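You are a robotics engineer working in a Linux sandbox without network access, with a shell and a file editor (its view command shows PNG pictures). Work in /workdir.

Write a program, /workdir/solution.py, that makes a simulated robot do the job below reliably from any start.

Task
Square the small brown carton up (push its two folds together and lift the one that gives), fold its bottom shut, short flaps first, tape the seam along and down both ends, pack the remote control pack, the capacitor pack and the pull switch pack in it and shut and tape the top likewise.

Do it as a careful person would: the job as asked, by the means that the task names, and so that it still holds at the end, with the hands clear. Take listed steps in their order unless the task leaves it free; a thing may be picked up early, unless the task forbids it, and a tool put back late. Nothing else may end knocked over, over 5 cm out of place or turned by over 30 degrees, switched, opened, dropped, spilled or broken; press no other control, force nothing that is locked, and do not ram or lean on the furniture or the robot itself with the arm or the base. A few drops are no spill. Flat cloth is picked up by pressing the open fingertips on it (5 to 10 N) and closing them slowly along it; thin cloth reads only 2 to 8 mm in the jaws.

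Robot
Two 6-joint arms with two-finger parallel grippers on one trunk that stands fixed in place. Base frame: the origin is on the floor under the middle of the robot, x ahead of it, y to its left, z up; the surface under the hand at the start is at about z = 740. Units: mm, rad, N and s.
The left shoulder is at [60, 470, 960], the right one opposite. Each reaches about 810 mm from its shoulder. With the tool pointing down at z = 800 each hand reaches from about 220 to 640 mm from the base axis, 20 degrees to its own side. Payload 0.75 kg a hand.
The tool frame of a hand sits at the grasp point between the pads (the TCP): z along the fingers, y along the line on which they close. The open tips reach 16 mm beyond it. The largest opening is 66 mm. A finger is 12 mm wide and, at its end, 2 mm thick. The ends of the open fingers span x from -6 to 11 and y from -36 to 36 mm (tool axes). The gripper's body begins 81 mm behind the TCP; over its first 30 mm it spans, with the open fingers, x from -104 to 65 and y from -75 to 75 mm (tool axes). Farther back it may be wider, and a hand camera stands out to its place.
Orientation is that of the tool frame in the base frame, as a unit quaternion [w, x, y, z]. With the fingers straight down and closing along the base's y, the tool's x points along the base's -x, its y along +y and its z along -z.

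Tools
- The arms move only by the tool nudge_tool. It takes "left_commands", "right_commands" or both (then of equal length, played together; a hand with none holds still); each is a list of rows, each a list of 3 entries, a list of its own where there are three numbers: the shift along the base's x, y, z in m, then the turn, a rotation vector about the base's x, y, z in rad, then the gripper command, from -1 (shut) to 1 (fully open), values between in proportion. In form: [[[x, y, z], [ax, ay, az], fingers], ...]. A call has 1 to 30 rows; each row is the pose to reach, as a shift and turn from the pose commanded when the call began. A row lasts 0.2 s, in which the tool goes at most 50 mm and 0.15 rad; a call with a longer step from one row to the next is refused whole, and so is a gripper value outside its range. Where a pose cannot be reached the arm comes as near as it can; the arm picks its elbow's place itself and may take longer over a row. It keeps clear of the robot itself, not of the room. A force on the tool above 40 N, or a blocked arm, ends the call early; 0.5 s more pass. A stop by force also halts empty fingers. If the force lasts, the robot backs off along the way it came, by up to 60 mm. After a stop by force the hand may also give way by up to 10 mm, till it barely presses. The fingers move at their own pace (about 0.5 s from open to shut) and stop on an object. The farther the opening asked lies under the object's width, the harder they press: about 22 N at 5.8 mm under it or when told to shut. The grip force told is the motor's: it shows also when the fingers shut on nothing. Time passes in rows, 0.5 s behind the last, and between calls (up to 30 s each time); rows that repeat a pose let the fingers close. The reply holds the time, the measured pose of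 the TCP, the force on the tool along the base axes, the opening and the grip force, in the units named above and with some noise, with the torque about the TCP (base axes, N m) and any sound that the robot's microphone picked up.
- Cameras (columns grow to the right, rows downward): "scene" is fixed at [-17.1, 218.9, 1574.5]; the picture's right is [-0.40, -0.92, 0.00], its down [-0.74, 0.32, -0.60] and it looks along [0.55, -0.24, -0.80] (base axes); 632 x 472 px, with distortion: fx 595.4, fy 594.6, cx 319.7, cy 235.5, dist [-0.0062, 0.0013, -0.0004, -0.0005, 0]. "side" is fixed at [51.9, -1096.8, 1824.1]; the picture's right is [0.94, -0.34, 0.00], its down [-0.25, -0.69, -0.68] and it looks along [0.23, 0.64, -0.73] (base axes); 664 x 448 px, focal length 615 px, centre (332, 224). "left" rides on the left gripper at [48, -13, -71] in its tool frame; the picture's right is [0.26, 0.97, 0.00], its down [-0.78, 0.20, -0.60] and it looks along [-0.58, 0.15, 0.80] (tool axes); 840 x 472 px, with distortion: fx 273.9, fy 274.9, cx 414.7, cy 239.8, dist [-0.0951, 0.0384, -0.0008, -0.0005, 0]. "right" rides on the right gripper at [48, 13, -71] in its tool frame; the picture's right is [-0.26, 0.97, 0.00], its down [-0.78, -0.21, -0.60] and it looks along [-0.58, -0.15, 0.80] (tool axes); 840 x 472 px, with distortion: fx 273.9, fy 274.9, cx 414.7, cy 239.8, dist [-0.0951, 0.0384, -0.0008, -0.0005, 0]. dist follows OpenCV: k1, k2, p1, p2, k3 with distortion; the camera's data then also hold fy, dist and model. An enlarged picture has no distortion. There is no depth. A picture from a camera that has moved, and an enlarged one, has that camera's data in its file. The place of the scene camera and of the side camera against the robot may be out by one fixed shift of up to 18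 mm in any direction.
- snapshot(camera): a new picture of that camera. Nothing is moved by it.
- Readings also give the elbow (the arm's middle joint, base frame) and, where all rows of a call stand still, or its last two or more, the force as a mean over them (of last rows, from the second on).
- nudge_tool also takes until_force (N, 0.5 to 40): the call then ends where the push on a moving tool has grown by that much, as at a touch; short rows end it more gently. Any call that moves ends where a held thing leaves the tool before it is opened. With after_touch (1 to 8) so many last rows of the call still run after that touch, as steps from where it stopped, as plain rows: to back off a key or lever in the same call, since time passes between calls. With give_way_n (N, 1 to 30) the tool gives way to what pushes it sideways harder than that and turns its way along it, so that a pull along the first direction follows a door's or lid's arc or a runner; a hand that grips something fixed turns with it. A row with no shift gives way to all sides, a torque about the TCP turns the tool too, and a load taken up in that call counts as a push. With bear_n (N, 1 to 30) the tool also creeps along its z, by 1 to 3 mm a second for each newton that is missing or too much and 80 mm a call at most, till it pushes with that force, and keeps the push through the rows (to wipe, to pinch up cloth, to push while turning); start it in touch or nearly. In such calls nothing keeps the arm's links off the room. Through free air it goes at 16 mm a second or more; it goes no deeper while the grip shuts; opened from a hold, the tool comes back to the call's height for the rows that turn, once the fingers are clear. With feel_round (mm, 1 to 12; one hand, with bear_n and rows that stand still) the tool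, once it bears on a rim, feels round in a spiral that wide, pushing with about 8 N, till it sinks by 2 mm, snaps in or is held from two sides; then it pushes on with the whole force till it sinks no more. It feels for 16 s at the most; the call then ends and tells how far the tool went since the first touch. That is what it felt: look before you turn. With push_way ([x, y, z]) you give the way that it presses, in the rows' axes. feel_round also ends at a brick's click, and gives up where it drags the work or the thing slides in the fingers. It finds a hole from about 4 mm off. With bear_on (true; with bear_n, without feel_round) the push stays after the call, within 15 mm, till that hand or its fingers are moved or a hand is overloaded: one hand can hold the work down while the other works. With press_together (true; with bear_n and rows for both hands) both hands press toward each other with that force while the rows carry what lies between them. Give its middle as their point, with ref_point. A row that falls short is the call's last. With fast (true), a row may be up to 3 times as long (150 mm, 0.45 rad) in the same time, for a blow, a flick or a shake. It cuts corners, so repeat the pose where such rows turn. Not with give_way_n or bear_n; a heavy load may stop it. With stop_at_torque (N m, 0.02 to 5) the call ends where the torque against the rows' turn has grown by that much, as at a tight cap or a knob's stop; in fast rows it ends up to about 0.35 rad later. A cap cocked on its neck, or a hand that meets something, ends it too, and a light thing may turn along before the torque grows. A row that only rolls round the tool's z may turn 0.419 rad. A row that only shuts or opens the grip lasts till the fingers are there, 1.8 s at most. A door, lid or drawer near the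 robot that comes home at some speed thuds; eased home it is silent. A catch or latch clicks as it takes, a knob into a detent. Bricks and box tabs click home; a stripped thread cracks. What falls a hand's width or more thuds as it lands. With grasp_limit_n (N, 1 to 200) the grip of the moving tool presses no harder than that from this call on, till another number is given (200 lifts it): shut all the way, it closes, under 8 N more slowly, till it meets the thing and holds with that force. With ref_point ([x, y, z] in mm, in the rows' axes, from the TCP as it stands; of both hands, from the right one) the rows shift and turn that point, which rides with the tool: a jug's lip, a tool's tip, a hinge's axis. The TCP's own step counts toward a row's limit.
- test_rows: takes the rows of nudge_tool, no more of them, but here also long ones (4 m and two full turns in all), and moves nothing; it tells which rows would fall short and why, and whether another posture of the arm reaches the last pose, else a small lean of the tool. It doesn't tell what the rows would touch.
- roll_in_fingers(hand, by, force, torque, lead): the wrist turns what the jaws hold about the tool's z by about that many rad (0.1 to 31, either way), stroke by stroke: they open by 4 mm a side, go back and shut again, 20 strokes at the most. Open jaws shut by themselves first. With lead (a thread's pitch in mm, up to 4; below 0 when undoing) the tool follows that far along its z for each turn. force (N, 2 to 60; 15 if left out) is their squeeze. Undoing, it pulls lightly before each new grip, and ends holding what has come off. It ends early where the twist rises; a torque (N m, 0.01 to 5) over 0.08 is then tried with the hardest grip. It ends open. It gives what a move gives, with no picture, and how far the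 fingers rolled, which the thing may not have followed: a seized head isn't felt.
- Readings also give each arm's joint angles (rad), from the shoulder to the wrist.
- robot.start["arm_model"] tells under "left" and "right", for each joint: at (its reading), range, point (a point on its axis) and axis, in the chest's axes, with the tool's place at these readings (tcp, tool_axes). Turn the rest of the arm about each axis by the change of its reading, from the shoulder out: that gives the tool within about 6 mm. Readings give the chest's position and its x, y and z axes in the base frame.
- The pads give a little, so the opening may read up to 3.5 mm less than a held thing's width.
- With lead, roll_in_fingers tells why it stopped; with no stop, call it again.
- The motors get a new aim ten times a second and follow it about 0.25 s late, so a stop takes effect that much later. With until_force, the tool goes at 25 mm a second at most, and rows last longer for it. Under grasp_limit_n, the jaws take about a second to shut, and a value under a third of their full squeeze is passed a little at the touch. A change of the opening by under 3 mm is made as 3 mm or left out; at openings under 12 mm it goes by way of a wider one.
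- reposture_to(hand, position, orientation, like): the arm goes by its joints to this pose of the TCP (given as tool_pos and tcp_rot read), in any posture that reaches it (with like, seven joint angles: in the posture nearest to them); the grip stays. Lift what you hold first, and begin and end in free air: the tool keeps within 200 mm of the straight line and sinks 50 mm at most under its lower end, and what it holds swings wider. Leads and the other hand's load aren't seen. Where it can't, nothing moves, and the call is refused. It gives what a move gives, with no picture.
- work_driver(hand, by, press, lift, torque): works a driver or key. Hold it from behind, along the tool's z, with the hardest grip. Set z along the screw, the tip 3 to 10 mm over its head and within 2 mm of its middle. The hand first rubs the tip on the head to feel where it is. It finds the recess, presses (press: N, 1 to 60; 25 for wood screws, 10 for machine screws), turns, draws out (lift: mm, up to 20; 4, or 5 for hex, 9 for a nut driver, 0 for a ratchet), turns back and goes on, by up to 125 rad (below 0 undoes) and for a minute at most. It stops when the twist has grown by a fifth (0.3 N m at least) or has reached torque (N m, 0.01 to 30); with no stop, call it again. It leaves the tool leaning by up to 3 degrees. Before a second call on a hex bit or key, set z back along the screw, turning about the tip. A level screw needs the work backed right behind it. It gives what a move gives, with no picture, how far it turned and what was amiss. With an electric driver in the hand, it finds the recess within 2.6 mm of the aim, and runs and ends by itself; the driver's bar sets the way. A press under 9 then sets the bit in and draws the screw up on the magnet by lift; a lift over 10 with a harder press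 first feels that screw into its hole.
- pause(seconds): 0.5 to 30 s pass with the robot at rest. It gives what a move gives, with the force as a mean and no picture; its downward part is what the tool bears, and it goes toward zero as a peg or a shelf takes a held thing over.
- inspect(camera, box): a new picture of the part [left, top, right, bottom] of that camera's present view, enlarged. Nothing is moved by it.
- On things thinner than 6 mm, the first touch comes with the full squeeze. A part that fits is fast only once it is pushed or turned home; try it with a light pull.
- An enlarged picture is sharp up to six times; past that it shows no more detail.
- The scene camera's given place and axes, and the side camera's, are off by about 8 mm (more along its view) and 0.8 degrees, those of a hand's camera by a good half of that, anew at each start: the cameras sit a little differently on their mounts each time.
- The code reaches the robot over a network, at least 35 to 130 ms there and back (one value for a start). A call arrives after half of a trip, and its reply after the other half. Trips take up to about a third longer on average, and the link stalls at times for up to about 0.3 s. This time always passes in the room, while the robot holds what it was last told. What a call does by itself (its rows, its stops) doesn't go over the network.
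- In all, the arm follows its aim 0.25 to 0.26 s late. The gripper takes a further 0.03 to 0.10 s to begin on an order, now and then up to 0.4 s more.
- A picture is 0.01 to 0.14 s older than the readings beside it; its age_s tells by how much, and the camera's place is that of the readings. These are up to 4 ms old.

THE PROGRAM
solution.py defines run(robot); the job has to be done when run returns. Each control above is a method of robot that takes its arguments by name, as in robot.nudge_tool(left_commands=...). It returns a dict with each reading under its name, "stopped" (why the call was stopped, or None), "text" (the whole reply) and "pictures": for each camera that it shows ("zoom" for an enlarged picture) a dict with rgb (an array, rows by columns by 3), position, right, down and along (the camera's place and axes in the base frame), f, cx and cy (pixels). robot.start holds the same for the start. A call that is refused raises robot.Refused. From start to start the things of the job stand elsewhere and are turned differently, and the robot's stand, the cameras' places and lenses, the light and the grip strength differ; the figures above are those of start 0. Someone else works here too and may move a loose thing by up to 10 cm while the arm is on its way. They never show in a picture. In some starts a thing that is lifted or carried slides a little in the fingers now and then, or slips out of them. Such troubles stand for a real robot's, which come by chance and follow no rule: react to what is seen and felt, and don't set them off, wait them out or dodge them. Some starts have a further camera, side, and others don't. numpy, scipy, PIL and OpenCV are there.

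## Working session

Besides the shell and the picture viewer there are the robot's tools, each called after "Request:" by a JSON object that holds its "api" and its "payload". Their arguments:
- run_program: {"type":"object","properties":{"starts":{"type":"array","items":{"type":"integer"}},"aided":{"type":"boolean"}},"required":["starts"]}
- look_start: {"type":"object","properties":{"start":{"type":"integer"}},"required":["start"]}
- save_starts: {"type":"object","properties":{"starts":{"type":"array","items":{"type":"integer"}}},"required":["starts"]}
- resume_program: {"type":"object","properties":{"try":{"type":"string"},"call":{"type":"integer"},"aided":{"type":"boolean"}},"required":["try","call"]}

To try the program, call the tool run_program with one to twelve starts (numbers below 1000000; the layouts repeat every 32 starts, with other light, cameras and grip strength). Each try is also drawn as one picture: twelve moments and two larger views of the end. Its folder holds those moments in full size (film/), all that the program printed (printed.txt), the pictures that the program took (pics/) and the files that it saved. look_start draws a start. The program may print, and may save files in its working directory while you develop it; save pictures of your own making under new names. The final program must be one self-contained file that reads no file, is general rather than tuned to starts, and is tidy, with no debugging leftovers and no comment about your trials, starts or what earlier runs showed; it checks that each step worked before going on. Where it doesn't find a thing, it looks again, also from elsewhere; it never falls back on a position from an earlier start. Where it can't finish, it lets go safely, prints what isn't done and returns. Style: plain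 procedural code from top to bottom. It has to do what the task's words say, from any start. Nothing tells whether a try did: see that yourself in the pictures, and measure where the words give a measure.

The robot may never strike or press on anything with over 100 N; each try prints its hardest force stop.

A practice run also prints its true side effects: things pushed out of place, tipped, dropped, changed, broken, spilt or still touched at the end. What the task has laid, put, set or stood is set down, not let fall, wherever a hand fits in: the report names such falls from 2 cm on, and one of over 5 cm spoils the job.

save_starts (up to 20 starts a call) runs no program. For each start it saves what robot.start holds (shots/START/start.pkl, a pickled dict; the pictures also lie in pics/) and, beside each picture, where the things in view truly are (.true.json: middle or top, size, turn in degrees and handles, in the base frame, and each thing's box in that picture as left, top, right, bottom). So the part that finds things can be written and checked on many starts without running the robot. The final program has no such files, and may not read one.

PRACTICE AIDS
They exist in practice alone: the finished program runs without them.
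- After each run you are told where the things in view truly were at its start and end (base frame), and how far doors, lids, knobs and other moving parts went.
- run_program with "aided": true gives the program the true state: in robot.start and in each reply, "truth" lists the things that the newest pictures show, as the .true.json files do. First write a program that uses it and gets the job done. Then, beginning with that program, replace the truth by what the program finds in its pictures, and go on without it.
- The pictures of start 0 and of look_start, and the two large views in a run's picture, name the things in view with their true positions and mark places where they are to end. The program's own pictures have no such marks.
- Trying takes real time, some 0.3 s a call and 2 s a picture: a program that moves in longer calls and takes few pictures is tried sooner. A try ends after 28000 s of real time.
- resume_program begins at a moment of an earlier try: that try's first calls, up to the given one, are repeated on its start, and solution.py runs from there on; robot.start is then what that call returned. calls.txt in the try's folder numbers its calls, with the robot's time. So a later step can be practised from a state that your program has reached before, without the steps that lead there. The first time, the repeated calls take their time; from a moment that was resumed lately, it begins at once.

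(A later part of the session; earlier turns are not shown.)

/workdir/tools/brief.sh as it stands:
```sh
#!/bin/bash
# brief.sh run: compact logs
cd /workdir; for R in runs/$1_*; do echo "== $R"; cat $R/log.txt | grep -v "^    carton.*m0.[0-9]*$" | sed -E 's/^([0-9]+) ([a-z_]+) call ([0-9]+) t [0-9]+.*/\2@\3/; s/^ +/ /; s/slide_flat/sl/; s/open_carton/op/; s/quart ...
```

Request:
{"api": "run_program", "payload": {"starts": [19,17,23,6,0,25], "aided": true}}

```text
start 19: the program ran to its end; ended at 750 s after 434 calls; force stops 0; side effects: none; picture: runs/071_start19/film.png
truly, at the start (base frame, mm): small brown carton middle [432.0, 70.0, 742.0], turned -120.0 degrees; remote control pack middle [653.0, -92.0, 755.0], turned -109.0 degrees; small brown carton inside top [393.0, 92.0, 818.0], turned -120.0 degrees; capacitor pack middle [623.0, -253.0, 759.0], turned -83.0 degrees; pull switch pack middle [515.0, -290.0, 757.0], turned -105.0 degrees; small brown carton right top flap middle [414.0, -133.0, 744.0], turned to -0.0 degrees (shut 90.0, open 0.0); small brown carton back top flap middle [435.0, -104.0, 751.0], turned to 0.0 degrees (shut 90.0, open 0.0); small brown carton left bottom flap middle [376.0, 142.0, 748.0], turned to 0.0 degrees (shut 90.0, open 0.0); small brown carton right wall middle [340.0, -91.0, 744.0], turned to 2.0 degrees (shut 90.0, open 0.0); small brown carton front bottom flap middle [355.0, 114.0, 742.0], turned to 0.0 degrees (shut 90.0, open 0.0); small brown carton back wall middle [358.0, -60.0, 751.0], turned to 178.0 degrees (shut 90.0, open 0.0); small brown carton left wall middle [449.0, 100.0, 748.0], turned to 2.0 degrees (shut 90.0, open 0.0); small brown carton right bottom flap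 middle [267.0, -49.0, 744.0], turned to -0.0 degrees (shut 90.0, open 0.0); small brown carton back bottom flap middle [281.0, -17.0, 751.0], turned to 0.0 degrees (shut 90.0, open 0.0); red tape gun middle [452.0, 322.0, 769.0], turned -5.0 degrees; small brown carton left top flap middle [523.0, 58.0, 748.0], turned to 0.0 degrees (shut 90.0, open 0.0)
truly, at the end (base frame, mm): small brown carton middle [440.0, -34.0, 792.0], turned -85.0 degrees; remote control pack middle [390.0, -16.0, 762.0], turned -85.0 degrees; small brown carton inside top [364.0, -41.0, 748.0], turned -85.0 degrees; capacitor pack middle [623.0, -253.0, 759.0], turned -83.0 degrees; pull switch pack middle [515.0, -290.0, 757.0], turned -105.0 degrees; small brown carton right top flap middle [374.0, -153.0, 877.0], turned to -1.3 degrees (shut 90.0, open 0.0); small brown carton right wall middle [374.0, -152.0, 792.0], turned to 90.3 degrees (shut 90.0, open 0.0); small brown carton left top flap middle [354.0, 71.0, 877.0], turned to 0.1 degrees (shut 90.0, open 0.0); red tape gun middle [460.0, 320.0, 769.0], turned -6.0 degrees; small brown carton back top flap middle [250.0, -50.0, 852.0], turned to -75.7 degrees (shut 90.0, open 0.0); small brown carton left wall middle [354.0, 71.0, 792.0], turned to 90.3 degrees (shut 90.0, open 0.0); small brown carton right bottom flap middle [371.0, -114.0, 746.0], turned to 90.0 degrees (shut 90.0, open 0.0); small brown carton back wall middle [287.0, -47.0, 792.0], turned to 89.7 degrees (shut 90.0, open 0.0); small brown carton front top flap middle [478.0, -31.0, 850.0], turned to -79.5 degrees (shut 90.0, open 0.0); small brown carton back bottom flap middle [325.0, -44.0, 742.0], turned to 90.3 degrees (shut 90.0, open 0.0); small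 brown carton front bottom flap middle [402.0, -38.0, 742.0], turned to 90.3 degrees (shut 90.0, open 0.0)
truly, parts that move: small brown carton right top flap turns from 90 (shut) to 0 (open) degrees: -0 at the start, -2.5 to -0 on the way, -1.3 at the end; small brown carton back top flap turns from 90 (shut) to 0 (open) degrees: 0 at the start, -128 to 6.5 on the way, -75.7 at the end; small brown carton left bottom flap turns from 90 (shut) to 0 (open) degrees: 0 at the start, 0 to 140.5 on the way, 90 at the end; small brown carton right wall turns from 90 (shut) to 0 (open) degrees: 2 at the start, 2 to 135 on the way, 90.3 at the end; small brown carton front bottom flap turns from 90 (shut) to 0 (open) degrees: 0 at the start, 0 to 90.5 on the way, 90.3 at the end; small brown carton back wall turns from 90 (shut) to 0 (open) degrees: 178 at the start, 45 to 178 on the way, 89.7 at the end; small brown carton left wall turns from 90 (shut) to 0 (open) degrees: 2 at the start, 2 to 135 on the way, 90.3 at the end; small brown carton right bottom flap turns from 90 (shut) to 0 (open) degrees: -0 at the start, -0.5 to 140.4 on the way, 90 at the end

start 17: the program ran to its end; ended at 664 s after 355 calls; force stops 0; side effects: none; picture: runs/071_start17/film.png
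truly, at the start (base frame, mm): remote control pack middle [599.0, -56.0, 755.0], turned -77.0 degrees; small brown carton inside top [363.0, 139.0, 818.0], turned -110.0 degrees; capacitor pack middle [602.0, -240.0, 759.0], turned -60.0 degrees; pull switch pack middle [476.0, -211.0, 757.0], turned -94.0 degrees; small brown carton left bottom flap middle [337.0, 186.0, 748.0], turned to 0.0 degrees (shut 90.0, open 0.0); small brown carton front bottom flap middle [321.0, 154.0, 742.0], turned to 0.0 degrees (shut 90.0, open 0.0); small brown carton left wall middle [417.0, 157.0, 748.0], turned to 2.0 degrees (shut 90.0, open 0.0); small brown carton back bottom flap middle [270.0, 13.0, 751.0], turned to 0.0 degrees (shut 90.0, open 0.0); small brown carton back wall middle [354.0, -17.0, 751.0], turned to 178.0 degrees (shut 90.0, open 0.0); small brown carton left top flap middle [497.0, 128.0, 748.0], turned to 0.0 degrees (shut 90.0, open 0.0); small brown carton front top flap middle [488.0, 94.0, 742.0], turned to 0.0 degrees (shut 90.0, open 0.0); small brown carton right bottom flap middle [262.0, -21.0, 744.0], turned to -0.0 degrees (shut 90.0, open 0.0); small brown carton right wall middle [342.0, -50.0, 744.0], turned to 2.0 degrees (shut 90.0, open 0.0); small brown carton back top flap middle [437.0, -47.0, 751.0], turned to 0.0 degrees (shut 90.0, open 0.0); small brown carton right top flap middle [421.0, -79.0, 744.0], turned to -0.0 degrees (shut 90.0, open 0.0); red tape gun middle [421.0, 384.0, 769.0], turned 14.0 degrees
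truly, at the end (base frame, mm): small brown carton middle [406.0, 8.0, 792.0], turned -91.0 degrees; remote control pack middle [599.0, -56.0, 755.0], turned -77.0 degrees; small brown carton inside top [329.0, 10.0, 748.0], turned -91.0 degrees; capacitor pack middle [602.0, -240.0, 759.0], turned -60.0 degrees; pull switch pack middle [476.0, -211.0, 757.0], turned -94.0 degrees; small brown carton left top flap middle [331.0, 120.0, 877.0], turned to 1.5 degrees (shut 90.0, open 0.0); small brown carton right top flap middle [327.0, -103.0, 877.0], turned to -1.4 degrees (shut 90.0, open 0.0); red tape gun middle [418.0, 383.0, 769.0], turned 14.0 degrees; small brown carton left wall middle [331.0, 121.0, 792.0], turned to 89.8 degrees (shut 90.0, open 0.0); small brown carton right wall middle [327.0, -102.0, 792.0], turned to 89.8 degrees (shut 90.0, open 0.0); small brown carton left bottom flap middle [330.0, 83.0, 746.0], turned to 90.0 degrees (shut 90.0, open 0.0); small brown carton back top flap middle [215.0, 11.0, 852.0], turned to -76.7 degrees (shut 90.0, open 0.0); small brown carton front top flap middle [443.0, 7.0, 850.0], turned to -79.5 degrees (shut 90.0, open 0.0); small brown carton right bottom flap middle [327.0, -64.0, 746.0], turned to 90.0 degrees (shut 90.0, open 0.0); small brown carton back wall middle [252.0, 11.0, 792.0], turned to 90.2 degrees (shut 90.0, open 0.0); blue plug middle [604.0, -458.0, 746.0], turned 179.0 degrees
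truly, parts that move: small brown carton left bottom flap turns from 90 (shut) to 0 (open) degrees: 0 at the start, 0 to 141.8 on the way, 90 at the end; small brown carton front bottom flap turns from 90 (shut) to 0 (open) degrees: 0 at the start, -1.3 to 90.4 on the way, 90.3 at the end; small brown carton left wall turns from 90 (shut) to 0 (open) degrees: 2 at the start, 2 to 135 on the way, 89.8 at the end; small brown carton back bottom flap turns from 90 (shut) to 0 (open) degrees: 0 at the start, -1.3 to 90.4 on the way, 90.3 at the end; small brown carton back wall turns from 90 (shut) to 0 (open) degrees: 178 at the start, 45 to 178 on the way, 90.2 at the end; small brown carton left top flap turns from 90 (shut) to 0 (open) degrees: 0 at the start, 0 to 1.6 on the way, 1.5 at the end; small brown carton front top flap turns from 90 (shut) to 0 (open) degrees: 0 at the start, -134.5 to 1.3 on the way, -79.5 at the end; small brown carton right bottom flap turns from 90 (shut) to 0 (open) degrees: -0 at the start, -1.8 to 141 on the way, 90 at the end

start 23: the program ran to its end; ended at 372 s after 193 calls; force stops 0; side effects: none; picture: runs/071_start23/film.png
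truly, at the start (base frame, mm): small brown carton middle [420.0, 36.0, 742.0], turned -103.0 degrees; remote control pack middle [575.0, -154.0, 755.0], turned -91.0 degrees; small brown carton inside top [377.0, 46.0, 818.0], turned -103.0 degrees; capacitor pack middle [573.0, -318.0, 759.0], turned -89.0 degrees; pull switch pack middle [469.0, -361.0, 757.0], turned -107.0 degrees; small brown carton left bottom flap middle [346.0, 90.0, 748.0], turned to 0.0 degrees (shut 90.0, open 0.0); small brown carton front bottom flap middle [334.0, 56.0, 742.0], turned to 0.0 degrees (shut 90.0, open 0.0); small brown carton left wall middle [429.0, 70.0, 748.0], turned to 2.0 degrees (shut 90.0, open 0.0); small brown carton back bottom flap middle [299.0, -89.0, 751.0], turned to 0.0 degrees (shut 90.0, open 0.0); small brown carton left top flap middle [511.0, 50.0, 748.0], turned to 0.0 degrees (shut 90.0, open 0.0); red tape gun middle [435.0, 244.0, 769.0], turned -2.0 degrees; small brown carton front top flap middle [507.0, 15.0, 742.0], turned to 0.0 degrees (shut 90.0, open 0.0); small brown carton back wall middle [386.0, -110.0, 751.0], turned to 178.0 degrees (shut 90.0, open 0.0); small brown carton right wall middle [378.0, -144.0, 744.0], turned to 2.0 degrees (shut 90.0, open 0.0); small brown carton right bottom flap middle [295.0, -125.0, 744.0], turned to -0.0 degrees (shut 90.0, open 0.0); small brown carton right top flap middle [460.0, -164.0, 744.0], turned to -0.0 degrees (shut 90.0, open 0.0)
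truly, at the end (base frame, mm): small brown carton middle [266.0, 52.0, 866.0], turned -138.0 degrees; remote control pack middle [575.0, -154.0, 755.0], turned -91.0 degrees; small brown carton inside top [318.0, -5.0, 911.0], turned -138.0 degrees; capacitor pack middle [573.0, -318.0, 759.0], turned -89.0 degrees; pull switch pack middle [469.0, -361.0, 757.0], turned -107.0 degrees; red tape gun middle [432.0, 247.0, 769.0], turned -5.0 degrees; small brown carton back bottom flap middle [347.0, -41.0, 940.0], turned to 53.3 degrees (shut 90.0, open 0.0); small brown carton right bottom flap middle [262.0, -56.0, 915.0], turned to 87.8 degrees (shut 90.0, open 0.0); small brown carton left bottom flap middle [372.0, 43.0, 915.0], turned to 87.8 degrees (shut 90.0, open 0.0); small brown carton left wall middle [400.0, 68.0, 866.0], turned to 89.1 degrees (shut 90.0, open 0.0); small brown carton back wall middle [368.0, -64.0, 866.0], turned to 90.9 degrees (shut 90.0, open 0.0); small brown carton right wall middle [234.0, -81.0, 866.0], turned to 89.1 degrees (shut 90.0, open 0.0); small brown carton front bottom flap middle [287.0, 29.0, 940.0], turned to 53.3 degrees (shut 90.0, open 0.0); small brown carton left top flap middle [400.0, 68.0, 782.0], turned to 0.0 degrees (shut 90.0, open 0.0); small brown carton back top flap middle [367.0, -63.0, 778.0], turned to 1.3 degrees (shut 90.0, open 0.0); small brown carton right top flap middle [234.0, -81.0, 782.0], turned to -0.0 degrees (shut 90.0, open 0.0)
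truly, parts that move: small brown carton left bottom flap turns from 90 (shut) to 0 (open) degrees: 0 at the start, 0 to 141.1 on the way, 87.8 at the end; small brown carton front bottom flap turns from 90 (shut) to 0 (open) degrees: 0 at the start, 0 to 90.4 on the way, 53.3 at the end; small brown carton left wall turns from 90 (shut) to 0 (open) degrees: 2 at the start, 2 to 135 on the way, 89.1 at the end; small brown carton back bottom flap turns from 90 (shut) to 0 (open) degrees: 0 at the start, 0 to 90.4 on the way, 53.3 at the end; small brown carton left top flap turns from 90 (shut) to 0 (open) degrees: 0 at the start, 0 to 0 on the way, 0 at the end; small brown carton front top flap turns from 90 (shut) to 0 (open) degrees: 0 at the start, -5 to 0.2 on the way, -0.8 at the end; small brown carton back wall turns from 90 (shut) to 0 (open) degrees: 178 at the start, 45 to 178 on the way, 90.9 at the end; small brown carton right wall turns from 90 (shut) to 0 (open) degrees: 2 at the start, 2 to 135 on the way, 89.1 at the end

start 6: the program ran to its end; ended at 182 s after 94 calls; force stops 0; side effects: none; picture: runs/071_start6/film.png
truly, at the start (base frame, mm): small brown carton middle [320.0, 8.0, 742.0], turned -109.0 degrees; remote control pack middle [526.0, -18.0, 755.0], turned -98.0 degrees; small brown carton inside top [277.0, 22.0, 818.0], turned -109.0 degrees; capacitor pack middle [533.0, -184.0, 759.0], turned -85.0 degrees; pull switch pack middle [440.0, -215.0, 757.0], turned -111.0 degrees; small brown carton left wall middle [331.0, 42.0, 748.0], turned to 2.0 degrees (shut 90.0, open 0.0); small brown carton left top flap middle [411.0, 15.0, 748.0], turned to 0.0 degrees (shut 90.0, open 0.0); small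 brown carton back top flap middle [356.0, -162.0, 751.0], turned to 0.0 degrees (shut 90.0, open 0.0); small brown carton right top flap middle [341.0, -194.0, 744.0], turned to -0.0 degrees (shut 90.0, open 0.0); small brown carton left bottom flap middle [250.0, 69.0, 748.0], turned to 0.0 degrees (shut 90.0, open 0.0); small brown carton front top flap middle [404.0, -20.0, 742.0], turned to 0.0 degrees (shut 90.0, open 0.0); small brown carton back wall middle [272.0, -134.0, 751.0], turned to 178.0 degrees (shut 90.0, open 0.0); red tape gun middle [356.0, 355.0, 769.0], turned 2.0 degrees; small brown carton front bottom flap middle [235.0, 37.0, 742.0], turned to 0.0 degrees (shut 90.0, open 0.0); small brown carton back bottom flap middle [188.0, -106.0, 751.0], turned to 0.0 degrees (shut 90.0, open 0.0); carton leaflet middle [701.0, 25.0, 873.0], turned -97.0 degrees
truly, at the end (base frame, mm): small brown carton middle [382.0, -29.0, 753.0], turned -96.0 degrees; remote control pack middle [527.0, -18.0, 755.0], turned -97.0 degrees; small brown carton inside top [330.0, -23.0, 825.0], turned -96.0 degrees; capacitor pack middle [536.0, -184.0, 759.0], turned -83.0 degrees; pull switch pack middle [470.0, -219.0, 757.0], turned -120.0 degrees; small brown carton right wall middle [361.0, -151.0, 828.0], turned to 80.6 degrees (shut 90.0, open 0.0); small brown carton right top flap middle [445.0, -160.0, 837.0], turned to 0.0 degrees (shut 90.0, open 0.0); red tape gun middle [356.0, 355.0, 769.0], turned 2.0 degrees; small brown carton right bottom flap middle [277.0, -142.0, 819.0], turned to -0.0 degrees (shut 90.0, open 0.0); small brown carton back wall middle [363.0, -51.0, 904.0], turned to 99.4 degrees (shut 90.0, open 0.0); small brown carton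 back top flap middle [451.0, -61.0, 914.0], turned to -0.0 degrees (shut 90.0, open 0.0); small brown carton back bottom flap middle [275.0, -42.0, 894.0], turned to 0.0 degrees (shut 90.0, open 0.0); small brown carton left bottom flap middle [300.0, 80.0, 820.0], turned to 0.0 degrees (shut 90.0, open 0.0); small brown carton left wall middle [384.0, 71.0, 829.0], turned to 80.6 degrees (shut 90.0, open 0.0); small brown carton left top flap middle [468.0, 62.0, 838.0], turned to 0.0 degrees (shut 90.0, open 0.0); blue plug middle [554.0, -458.0, 746.0], turned 179.0 degrees
truly, parts that move: small brown carton left wall turns from 90 (shut) to 0 (open) degrees: 2 at the start, 2 to 135 on the way, 80.6 at the end; small brown carton left top flap turns from 90 (shut) to 0 (open) degrees: 0 at the start, 0 to 0 on the way, 0 at the end; small brown carton back top flap turns from 90 (shut) to 0 (open) degrees: 0 at the start, 0 to 0 on the way, -0 at the end; small brown carton right top flap turns from 90 (shut) to 0 (open) degrees: -0 at the start, -0 to -0 on the way, 0 at the end; small brown carton left bottom flap turns from 90 (shut) to 0 (open) degrees: 0 at the start, 0 to 0 on the way, 0 at the end; small brown carton front top flap turns from 90 (shut) to 0 (open) degrees: 0 at the start, 0 to 8.4 on the way, 4.7 at the end; small brown carton back wall turns from 90 (shut) to 0 (open) degrees: 178 at the start, 45 to 178 on the way, 99.4 at the end; small brown carton front bottom flap turns from 90 (shut) to 0 (open) degrees: 0 at the start, 0 to 1.8 on the way, 1.8 at the end

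start 0: the program ran to its end; ended at 793 s after 401 calls; force stops 0; side effects: none; picture: runs/071_start0/film.png
truly, at the start (base frame, mm): small brown carton middle [415.0, 64.0, 742.0], turned -75.0 degrees; remote control pack middle [645.0, -129.0, 755.0], turned -82.0 degrees; small brown carton inside top [372.0, 52.0, 818.0], turned -75.0 degrees; capacitor pack middle [635.0, -303.0, 759.0], turned -115.0 degrees; pull switch pack middle [533.0, -262.0, 757.0], turned -92.0 degrees; small brown carton left bottom flap middle [324.0, 76.0, 748.0], turned to 0.0 degrees (shut 90.0, open 0.0); small brown carton left wall middle [406.0, 98.0, 748.0], turned to 2.0 degrees (shut 90.0, open 0.0); small brown carton front bottom flap middle [329.0, 41.0, 742.0], turned to 0.0 degrees (shut 90.0, open 0.0); small brown carton left top flap middle [488.0, 119.0, 748.0], turned to 0.0 degrees (shut 90.0, open 0.0); small brown carton front top flap middle [500.0, 87.0, 742.0], turned to 0.0 degrees (shut 90.0, open 0.0); small brown carton back bottom flap middle [368.0, -104.0, 751.0], turned to 0.0 degrees (shut 90.0, open 0.0); small brown carton back wall middle [453.0, -81.0, 751.0], turned to 178.0 degrees (shut 90.0, open 0.0); small brown carton right bottom flap middle [380.0, -137.0, 744.0], turned to -0.0 degrees (shut 90.0, open 0.0); small brown carton right wall middle [463.0, -115.0, 744.0], turned to 2.0 degrees (shut 90.0, open 0.0); red tape gun middle [422.0, 311.0, 769.0], turned 9.0 degrees; small brown carton back top flap middle [539.0, -58.0, 751.0], turned to 0.0 degrees (shut 90.0, open 0.0)
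truly, at the end (base frame, mm): small brown carton middle [279.0, 81.0, 866.0], turned -136.0 degrees; remote control pack middle [645.0, -129.0, 755.0], turned -82.0 degrees; small brown carton inside top [332.0, 26.0, 911.0], turned -136.0 degrees; capacitor pack middle [635.0, -303.0, 759.0], turned -115.0 degrees; pull switch pack middle [533.0, -262.0, 757.0], turned -92.0 degrees; small brown carton left bottom flap middle [386.0, 77.0, 913.0], turned to 90.0 degrees (shut 90.0, open 0.0); red tape gun middle [423.0, 308.0, 769.0], turned 7.0 degrees; small brown carton left wall middle [413.0, 103.0, 866.0], turned to 90.2 degrees (shut 90.0, open 0.0); small brown carton front bottom flap middle [305.0, 54.0, 917.0], turned to 90.3 degrees (shut 90.0, open 0.0); small brown carton right bottom flap middle [279.0, -25.0, 913.0], turned to 90.0 degrees (shut 90.0, open 0.0); small brown carton right wall middle [251.0, -51.0, 866.0], turned to 90.2 degrees (shut 90.0, open 0.0); small brown carton left top flap middle [413.0, 103.0, 782.0], turned to -0.0 degrees (shut 90.0, open 0.0); small brown carton back wall middle [385.0, -29.0, 866.0], turned to 89.8 degrees (shut 90.0, open 0.0); small brown carton back bottom flap middle [359.0, -2.0, 917.0], turned to 90.3 degrees (shut 90.0, open 0.0); small brown carton front top flap middle [279.0, 81.0, 778.0], turned to 0.3 degrees (shut 90.0, open 0.0); small brown carton right top flap middle [251.0, -51.0, 782.0], turned to 0.0 degrees (shut 90.0, open 0.0)
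truly, parts that move: small brown carton left bottom flap turns from 90 (shut) to 0 (open) degrees: 0 at the start, 0 to 140.8 on the way, 90 at the end; small brown carton left wall turns from 90 (shut) to 0 (open) degrees: 2 at the start, 2 to 135 on the way, 90.2 at the end; small brown carton front bottom flap turns from 90 (shut) to 0 (open) degrees: 0 at the start, 0 to 90.4 on the way, 90.3 at the end; small brown carton left top flap turns from 90 (shut) to 0 (open) degrees: 0 at the start, 0 to 0 on the way, -0 at the end; small brown carton front top flap turns from 90 (shut) to 0 (open) degrees: 0 at the start, -3.7 to 1.3 on the way, 0.3 at the end; small brown carton back bottom flap turns from 90 (shut) to 0 (open) degrees: 0 at the start, 0 to 90.4 on the way, 90.3 at the end; small brown carton back wall turns from 90 (shut) to 0 (open) degrees: 178 at the start, 45 to 178 on the way, 89.8 at the end; small brown carton right bottom flap turns from 90 (shut) to 0 (open) degrees: -0 at the start, -1.9 to 140.7 on the way, 90 at the end

start 25: the program ran to its end; ended at 822 s after 450 calls; force stops 1, the hardest at 46 N; side effects: none; picture: runs/071_start25/film.png
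truly, at the start (base frame, mm): small brown carton middle [378.0, 115.0, 742.0], turned -90.0 degrees; remote control pack middle [573.0, -40.0, 755.0], turned -91.0 degrees; small brown carton inside top [333.0, 115.0, 818.0], turned -90.0 degrees; capacitor pack middle [573.0, -215.0, 759.0], turned -88.0 degrees; pull switch pack middle [483.0, -225.0, 757.0], turned -91.0 degrees; small brown carton left wall middle [378.0, 150.0, 748.0], turned to 2.0 degrees (shut 90.0, open 0.0); small brown carton left top flap middle [463.0, 150.0, 748.0], turned to 0.0 degrees (shut 90.0, open 0.0); small brown carton front top flap middle [467.0, 115.0, 742.0], turned to 0.0 degrees (shut 90.0, open 0.0); small brown carton left bottom flap middle [293.0, 150.0, 748.0], turned to 0.0 degrees (shut 90.0, open 0.0); small brown carton front bottom flap middle [289.0, 115.0, 742.0], turned to 0.0 degrees (shut 90.0, open 0.0); small brown carton back wall middle [378.0, -35.0, 751.0], turned to 178.0 degrees (shut 90.0, open 0.0); small brown carton back top flap middle [467.0, -35.0, 751.0], turned to 0.0 degrees (shut 90.0, open 0.0); small brown carton back bottom flap middle [289.0, -35.0, 751.0], turned to 0.0 degrees (shut 90.0, open 0.0); red tape gun middle [418.0, 355.0, 769.0], turned 10.0 degrees; small brown carton right wall middle [378.0, -70.0, 744.0], turned to 2.0 degrees (shut 90.0, open 0.0); carton leaflet middle [738.0, 60.0, 873.0], turned -90.0 degrees
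truly, at the end (base frame, mm): small brown carton middle [340.0, 11.0, 792.0], turned -84.0 degrees; remote control pack middle [297.0, 27.0, 762.0], turned -84.0 degrees; small brown carton inside top [264.0, 3.0, 748.0], turned -84.0 degrees; capacitor pack middle [225.0, 57.0, 766.0], turned -81.0 degrees; pull switch pack middle [232.0, -33.0, 764.0], turned -85.0 degrees; small brown carton right top flap middle [276.0, -108.0, 877.0], turned to 1.0 degrees (shut 90.0, open 0.0); small brown carton left top flap middle [252.0, 113.0, 877.0], turned to 1.3 degrees (shut 90.0, open 0.0); red tape gun middle [421.0, 352.0, 769.0], turned 8.0 degrees; small brown carton right wall middle [276.0, -108.0, 792.0], turned to 90.1 degrees (shut 90.0, open 0.0); small brown carton left wall middle [252.0, 114.0, 792.0], turned to 90.1 degrees (shut 90.0, open 0.0); small brown carton front top flap middle [378.0, 15.0, 850.0], turned to -79.2 degrees (shut 90.0, open 0.0); small brown carton right bottom flap middle [272.0, -70.0, 746.0], turned to 89.9 degrees (shut 90.0, open 0.0); small brown carton left bottom flap middle [256.0, 76.0, 746.0], turned to 89.9 degrees (shut 90.0, open 0.0); small brown carton back top flap middle [151.0, -9.0, 853.0], turned to -74.6 degrees (shut 90.0, open 0.0); blue plug middle [604.0, -458.0, 746.0], turned 179.0 degrees; small brown carton back wall middle [187.0, -5.0, 792.0], turned to 89.9 degrees (shut 90.0, open 0.0)
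truly, parts that move: small brown carton left wall turns from 90 (shut) to 0 (open) degrees: 2 at the start, 2 to 135 on the way, 90.1 at the end; small brown carton left top flap turns from 90 (shut) to 0 (open) degrees: 0 at the start, 0 to 2.2 on the way, 1.3 at the end; small brown carton front top flap turns from 90 (shut) to 0 (open) degrees: 0 at the start, -136 to 1.2 on the way, -79.2 at the end; small brown carton left bottom flap turns from 90 (shut) to 0 (open) degrees: 0 at the start, 0 to 141.3 on the way, 89.9 at the end; small brown carton front bottom flap turns from 90 (shut) to 0 (open) degrees: 0 at the start, -0.9 to 90.5 on the way, 90.2 at the end; small brown carton back wall turns from 90 (shut) to 0 (open) degrees: 178 at the start, 45 to 178 on the way, 89.9 at the end; small brown carton back top flap turns from 90 (shut) to 0 (open) degrees: 0 at the start, -127.1 to 6 on the way, -74.6 at the end; small brown carton back bottom flap turns from 90 (shut) to 0 (open) degrees: 0 at the start, -0.9 to 90.5 on the way, 90.2 at the end
```

```bash
cd /workdir; tools/brief.sh 071
```

```text
== runs/071_start0
survey [437 -10 105] gauge [2.4 -1.5 -0.2] edge 240 [2 0 0 0] [-1 0 -1 0] [1 2 6 1] [0 0 -1 0] sl@48 op@63 q@85 drag@102 sh@119 lo@136 tk@149  gun 47 [-54 -17 -13] off [1 1 -8] tp@165  gun 48 [-54 -17 -14] off [2 1 -5] pb@184  seam 11  end + ..............  end - ############.. lo@200 tk@213  gun 47 [-56 -17 -13] off [1 0 -4] tp@229  gun 48 [-56 -17 -14] off [2 1 -6] pb@248  seam 11  end + ###...........  end - ############.. lo@264 tk@277  gun 47 [-55 -17 -13] off [1 1 -3] tp@293  gun 48 [-55 -17 -14] off [2 2 -3] pb@312  seam 11  end + ###...........  end - ############.. lo@328 tk@341  gun 48 [-52 -17 -11] off [1 1 -2] tp@358  gun 48 [-52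 -17 -12] off [2 2 -3] pb@377  seam 11  end + ###...........  end - ############.. Stopped: could not tape the seam. Not done: shut and tape its bottom turn it over pack the three packs shut and tape its top. back_off@393 END call 401 t 793 real 920 

== runs/071_start17
survey [381 55 71] gauge [1.2 1.5 0.8] edge 192 [-3 1 0 0] [2 4 0 0] [5 2 0 0] [3 1 -2 0] sl@38 op@53 q@75 drag@92 sh@110 lo@127 tk@140  gun 47 [-50 -17 -11] off [2 5 2] tp@157  gun 49 [-50 -17 -11] off [4 5 0] pb@176  seam 11  end + ############..  end - ###########... shove@192 q@200 q@217 sp@234 drag@250 pack@268 pack@278 pack@288 pack@298 pack@308 pack@318 pack@327 pack@337 Stopped: could not pack the remote control pack. Not done: pack the three packs shut and tape its top. back_off@347 END call 355 t 664 real 649 

== runs/071_start19
survey [399 8 60] gauge [4.0 3.0 -0.2] edge 243 [0 0 1 0] [-1 -2 0 0] [1 90 -6 1] [0 -1 -1 0] sl@44 op@59 q@81 drag@98 sh@116 lo@133 tk@146  gun 48 [-55 -17 -12] off [1 2 -3] tp@162  gun 48 [-60 -17 -13] off [4 5 0] pb@181  seam 11  end + ###########...  end - #######....... shove@198 q@206 q@223 While trying to turn the carton over: it found no way there; nothing moved back_off@224 q@235 While trying to turn the carton over: it found no way there; nothing moved back_off@238 q@250 drag@267 sp@285 pack@301  in carton False [19 -23 -30]  in carton True [19 -23 -30] pack@325 While trying to pack the capacitor pack: the right arm cannot reach [ 684. -242.  964.] back_off@326 pack@336 While trying to pack the capacitor pack: the right arm cannot reach [ 684. -242.  964.] back_off@337 pack@347 While trying to pack the capacitor pack: the right arm cannot reach [ 684. -242.  964.] back_off@348 pack@358 While trying to pack the capacitor pack: the right arm cannot reach [ 684.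 -242.  964.] back_off@359 pack@369 While trying to pack the capacitor pack: the right arm cannot reach [ 684. -242.  964.] back_off@370 pack@380 While trying to pack the capacitor pack: the right arm cannot reach [ 684. -242.  964.] back_off@381 pack@391 While trying to pack the capacitor pack: the right arm cannot reach [ 684. -242.  964.] back_off@392 pack@402 While trying to pack the capacitor pack: the right arm cannot reach [ 684. -242.  964.] back_off@403 pack@413 While trying to pack the capacitor pack: the right arm cannot reach [ 684. -242.  964.] back_off@414 Stopped: could not pack the capacitor pack. Not done: pack the three packs shut and tape its top. back_off@424 END call 432 t 750 real 716 

== runs/071_start23
survey [406 -37 77] gauge [2.9 0.1 0.6] edge 195 [-3 0 1 0] [2 1 0 0] [4 0 -5 0] [2 0 -1 0] sl@38 op@53 q@75 drag@91 sh@109 lo@126 tk@139  gun 47 [-54 -17 -12] off [-1 3 -4] tp@155 While trying to tape the seam: the left arm cannot reach [ 196. -136. 1134.] back_off@155 pb@160  poor look [319 -7 43 88 92 90 87 90] 0.56  poor look [319 -8 43 88 92 90 87 90] 0.54  poor look [319 -7 43 89 91 90 86 90] 0.49  poor look [319 -7 43 89 89 90 88 90] 0.6 Stopped: the carton is not to be made out. Not done: shut and tape its bottom turn it over pack the three packs shut and tape its top. back_off@185 END call 193 t 372 real 369 

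== runs/071_start25
survey [378 39 89] gauge [0.1 -1.0 -0.8] edge 192 [5 -1 0 0] [-1 -2 -1 0] [-2 -1 0 0] [-3 -2 -1 0] sl@42 op@57 q@79 drag@96 sh@114 lo@130 tk@143  gun 48 [-52 -17 -16] off [4 -2 -4] tp@159  gun 48 [-53 -17 -15] off [5 2 -4] pb@178  seam 11  end + ###########...  end - #######....... shove@194  carton [350 -60 90 90 84 90 80 90] m0.86 | off [0 1 0 0 -6 -2 -10 -1] dz 0 q@202 q@219 drag@236 sp@253 drag@269 pack@286  in carton False [22 -32 -30]  in carton True [22 -32 -30] pack@309  in carton True [60 34 -26] pack@331  in carton False [-31 36 -28]  in carton False [-31 36 -28] pack@357 pack@367 pack@377 pack@387 pack@397 pack@407 pack@417 pack@427  STOP 430 stopped in row 1 (right hand): the force on the tool passed its limit at 46 N (the readings are from While trying to pack the pull switch pack: an arm was stopped: stopped in row 1 (right hand): the force on the tool passed its limit at 46 N (the readings are from after the stop); the commanded pose is now the measured one back_off@432 Stopped: could not pack the pull switch pack. Not done: pack the three packs shut and tape its top. back_off@442 END call 450 t 822 real 837 

== runs/071_start6
survey [293 -65 72] gauge [0.0 0.0 0.0] edge 243 [-8 -1 1 0] [-4 2 2 0] [0 1 2 0] [-1 0 0 0] sl@38 op@53  poor look [369 -45 81 82 -7 -5 0 3] 0.34  poor look [364 -37 86 80 -3 0 2 6] 0.51  poor look [363 -37 86 80 -2 0 0 2] 0.45  poor look [363 -50 81 78 -1 11 2 1] 0.45 Stopped: the carton is not to be made out. Not done: square the carton up stand it on end shut and tape its bottom turn it over pack the three packs shut and tape its top. back_off@86 END call 94 t 182 real 191 
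```

```bash
cd /workdir
for r in 0 17 25; do echo $r; grep "run_tape+\(1[3-9]\|2[0-1]\|3[0-9]\)" runs/071_start$r/trace.txt | head -14 | sed 's/w[0-9]* //g; s/run_tape//; s/ 90 9[0-9] 90 9[0-9]\] z866/]/' ; done
```

```text
0
168 324 +14 l[213 -109 1067] F[1 -12 -2] c[332 22 42 90] rol[-144 3 9] b47
169 325 +15 l[214 -107 1070] F[1 -9 -4] c[332 22 42 90] rol[-141 6 13] b46
170 326 +19 l[234 -91 1072] F[-2 -10 -4] r[380 45 933] F[11 11 16] c[332 22 42 90] rol[-130 4 12] b46 rip
171 328 +21 l[242 -87 1125] F[-3 5 -5] r[380 45 933] F[10 9 16] c[332 22 42 90] rol[-120 -1 64] b45 rip
175 343 +30 l[449 109 1121] F[-6 2 -1] c[331 23 42 90] rol[83 2 67] b46 rip rip rip rip rip
176 343 +30 l[454 114 1120] F[-5 2 0] c[331 23 42 90] rol[87 2 68] b46
177 348 +31 r[285 -54 934] F[-1 0 24] c[330 23 42 90] rol[88 2 68] b46
178 351 +33 l[529 186 1062] F[-8 2 -5] c[330 23 42 90] rol[128 8 46] b46 rip
179 355 +34 l[528 176 1053] F[3 3 -1] r[286 -53 934] F[-10 -12 19] c[331 24 42 90] rol[128 21 34] b39
180 357 +34 l[528 176 1020] F[4 3 -1] r[286 -52 934] F[-9 -11 18] c[331 24 42 90] rol[128 22 3] b39
181 359 +34 l[509 159 1040] F[11 -2 -5] r[286 -52 934] F[-4 -4 19] c[331 25 42 90] rol[130 23 3] b39 snap
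182 361 +35 l[518 175 1136] F[-7 2 -6] c[331 25 42 90] rol[192 10 77] b43
183 363 +36 r[285 -51 962] F[0 1 -3] c[332 25 42 90] rol[191 9 78] b43
184 364 +37 l[520 225 1191] F[-5 1 -8] r[287 -103 1022] F[3 6 1] c[332 25 42 90] rol[228 45 133] b43
17
160 313 +14 l[213 -103 1066] F[2 -12 -3] c[337 22 40 90] rol[-139 0 14] b47
161 314 +15 l[213 -102 1068] F[2 -10 -2] c[337 22 40 90] rol[-139 -2 16] b48
162 316 +19 l[224 -90 1069] F[-2 -12 -4] r[383 44 933] F[5 4 15] c[337 22 40 90] rol[-129 0 15] b48 rip
163 318 +21 l[257 -78 1118] F[-1 7 -6] r[383 44 933] F[5 3 16] c[337 22 40 90] rol[-79 -15 66] b48 rip
167 332 +30 l[454 104 1116] F[-5 2 0] c[336 23 40 90] rol[79 -5 68] b48 rip rip rip rip
168 333 +30 l[459 109 1115] F[-5 2 -1] c[336 23 40 90] rol[86 -5 68] b48
169 337 +31 r[288 -55 934] F[0 0 20] c[336 23 40 90] rol[86 -5 68] b48
170 341 +33 l[538 177 1062] F[-5 1 -6] c[336 23 40 90] rol[125 -1 52] b47 rip
171 344 +34 l[539 171 1050] F[5 4 -1] r[288 -54 934] F[-9 -10 18] c[335 24 40 90] rol[122 -1 39] b47 rip
172 347 +34 l[538 171 1018] F[4 4 -2] r[288 -54 934] F[-9 -9 17] c[335 24 40 90] rol[123 -1 7] b47 rip rip
173 348 +34 l[517 153 1034] F[12 -1 -5] r[288 -54 934] F[-5 -3 20] c[335 24 40 90] rol[126 0 1] b47 snap
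174 350 +35 l[527 166 1130] F[-9 3 -8] c[335 24 40 90] rol[190 -6 77] b48
175 352 +36 r[290 -52 965] F[1 2 -4] c[336 24 40 90] rol[190 -7 77] b48
176 353 +37 l[526 217 1190] F[-8 2 -10] r[289 -103 1024] F[3 4 -1] c[336 24 40 90] rol[221 33 136] b48
25
162 324 +14 l[211 -106 1066] F[2 -13 -3] c[333 24 41 90] rol[-144 -2 13] b47
163 325 +15 l[211 -106 1067] F[2 -7 -5] c[333 24 41 90] rol[-143 1 14] b46
164 326 +19 l[225 -93 1072] F[-2 -13 -2] r[382 44 933] F[8 7 15] c[333 24 41 90] rol[-129 3 16] b46 rip
165 329 +21 l[256 -81 1119] F[-3 9 -8] r[381 44 933] F[8 6 17] c[333 24 41 90] rol[-82 -13 66] b46 rip
169 343 +30 l[452 107 1117] F[-4 2 -1] c[331 25 41 90] rol[84 -1 68] b47 rip rip rip rip rip
170 344 +30 l[457 111 1116] F[-6 2 -3] c[331 25 41 90] rol[84 0 68] b47
171 348 +31 r[284 -54 935] F[0 1 23] c[331 25 41 90] rol[86 -1 68] b47
172 352 +33 l[533 180 1062] F[-7 2 -5] c[331 25 41 90] rol[126 6 50] b47 rip
173 355 +34 l[535 174 1053] F[4 4 -1] r[284 -53 935] F[-9 -12 18] c[331 25 41 90] rol[126 9 41] b44 rip
174 358 +34 l[535 174 1021] F[4 3 0] r[284 -53 935] F[-10 -13 18] c[331 25 41 90] rol[125 9 9] b44 rip rip
175 360 +34 l[515 157 1039] F[11 0 -6] r[284 -53 935] F[-6 -5 19] c[331 26 41 90] rol[127 9 7] b44 snap
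176 362 +35 l[523 170 1134] F[-8 2 -8] c[331 26 41 90] rol[191 8 80] b44
177 363 +36 r[284 -52 961] F[1 0 -3] c[332 26 41 90] rol[191 8 80] b44
178 364 +37 l[524 220 1192] F[-8 2 -10] r[285 -101 1020] F[4 6 1] c[332 26 41 90] rol[224 47 137] b44
```

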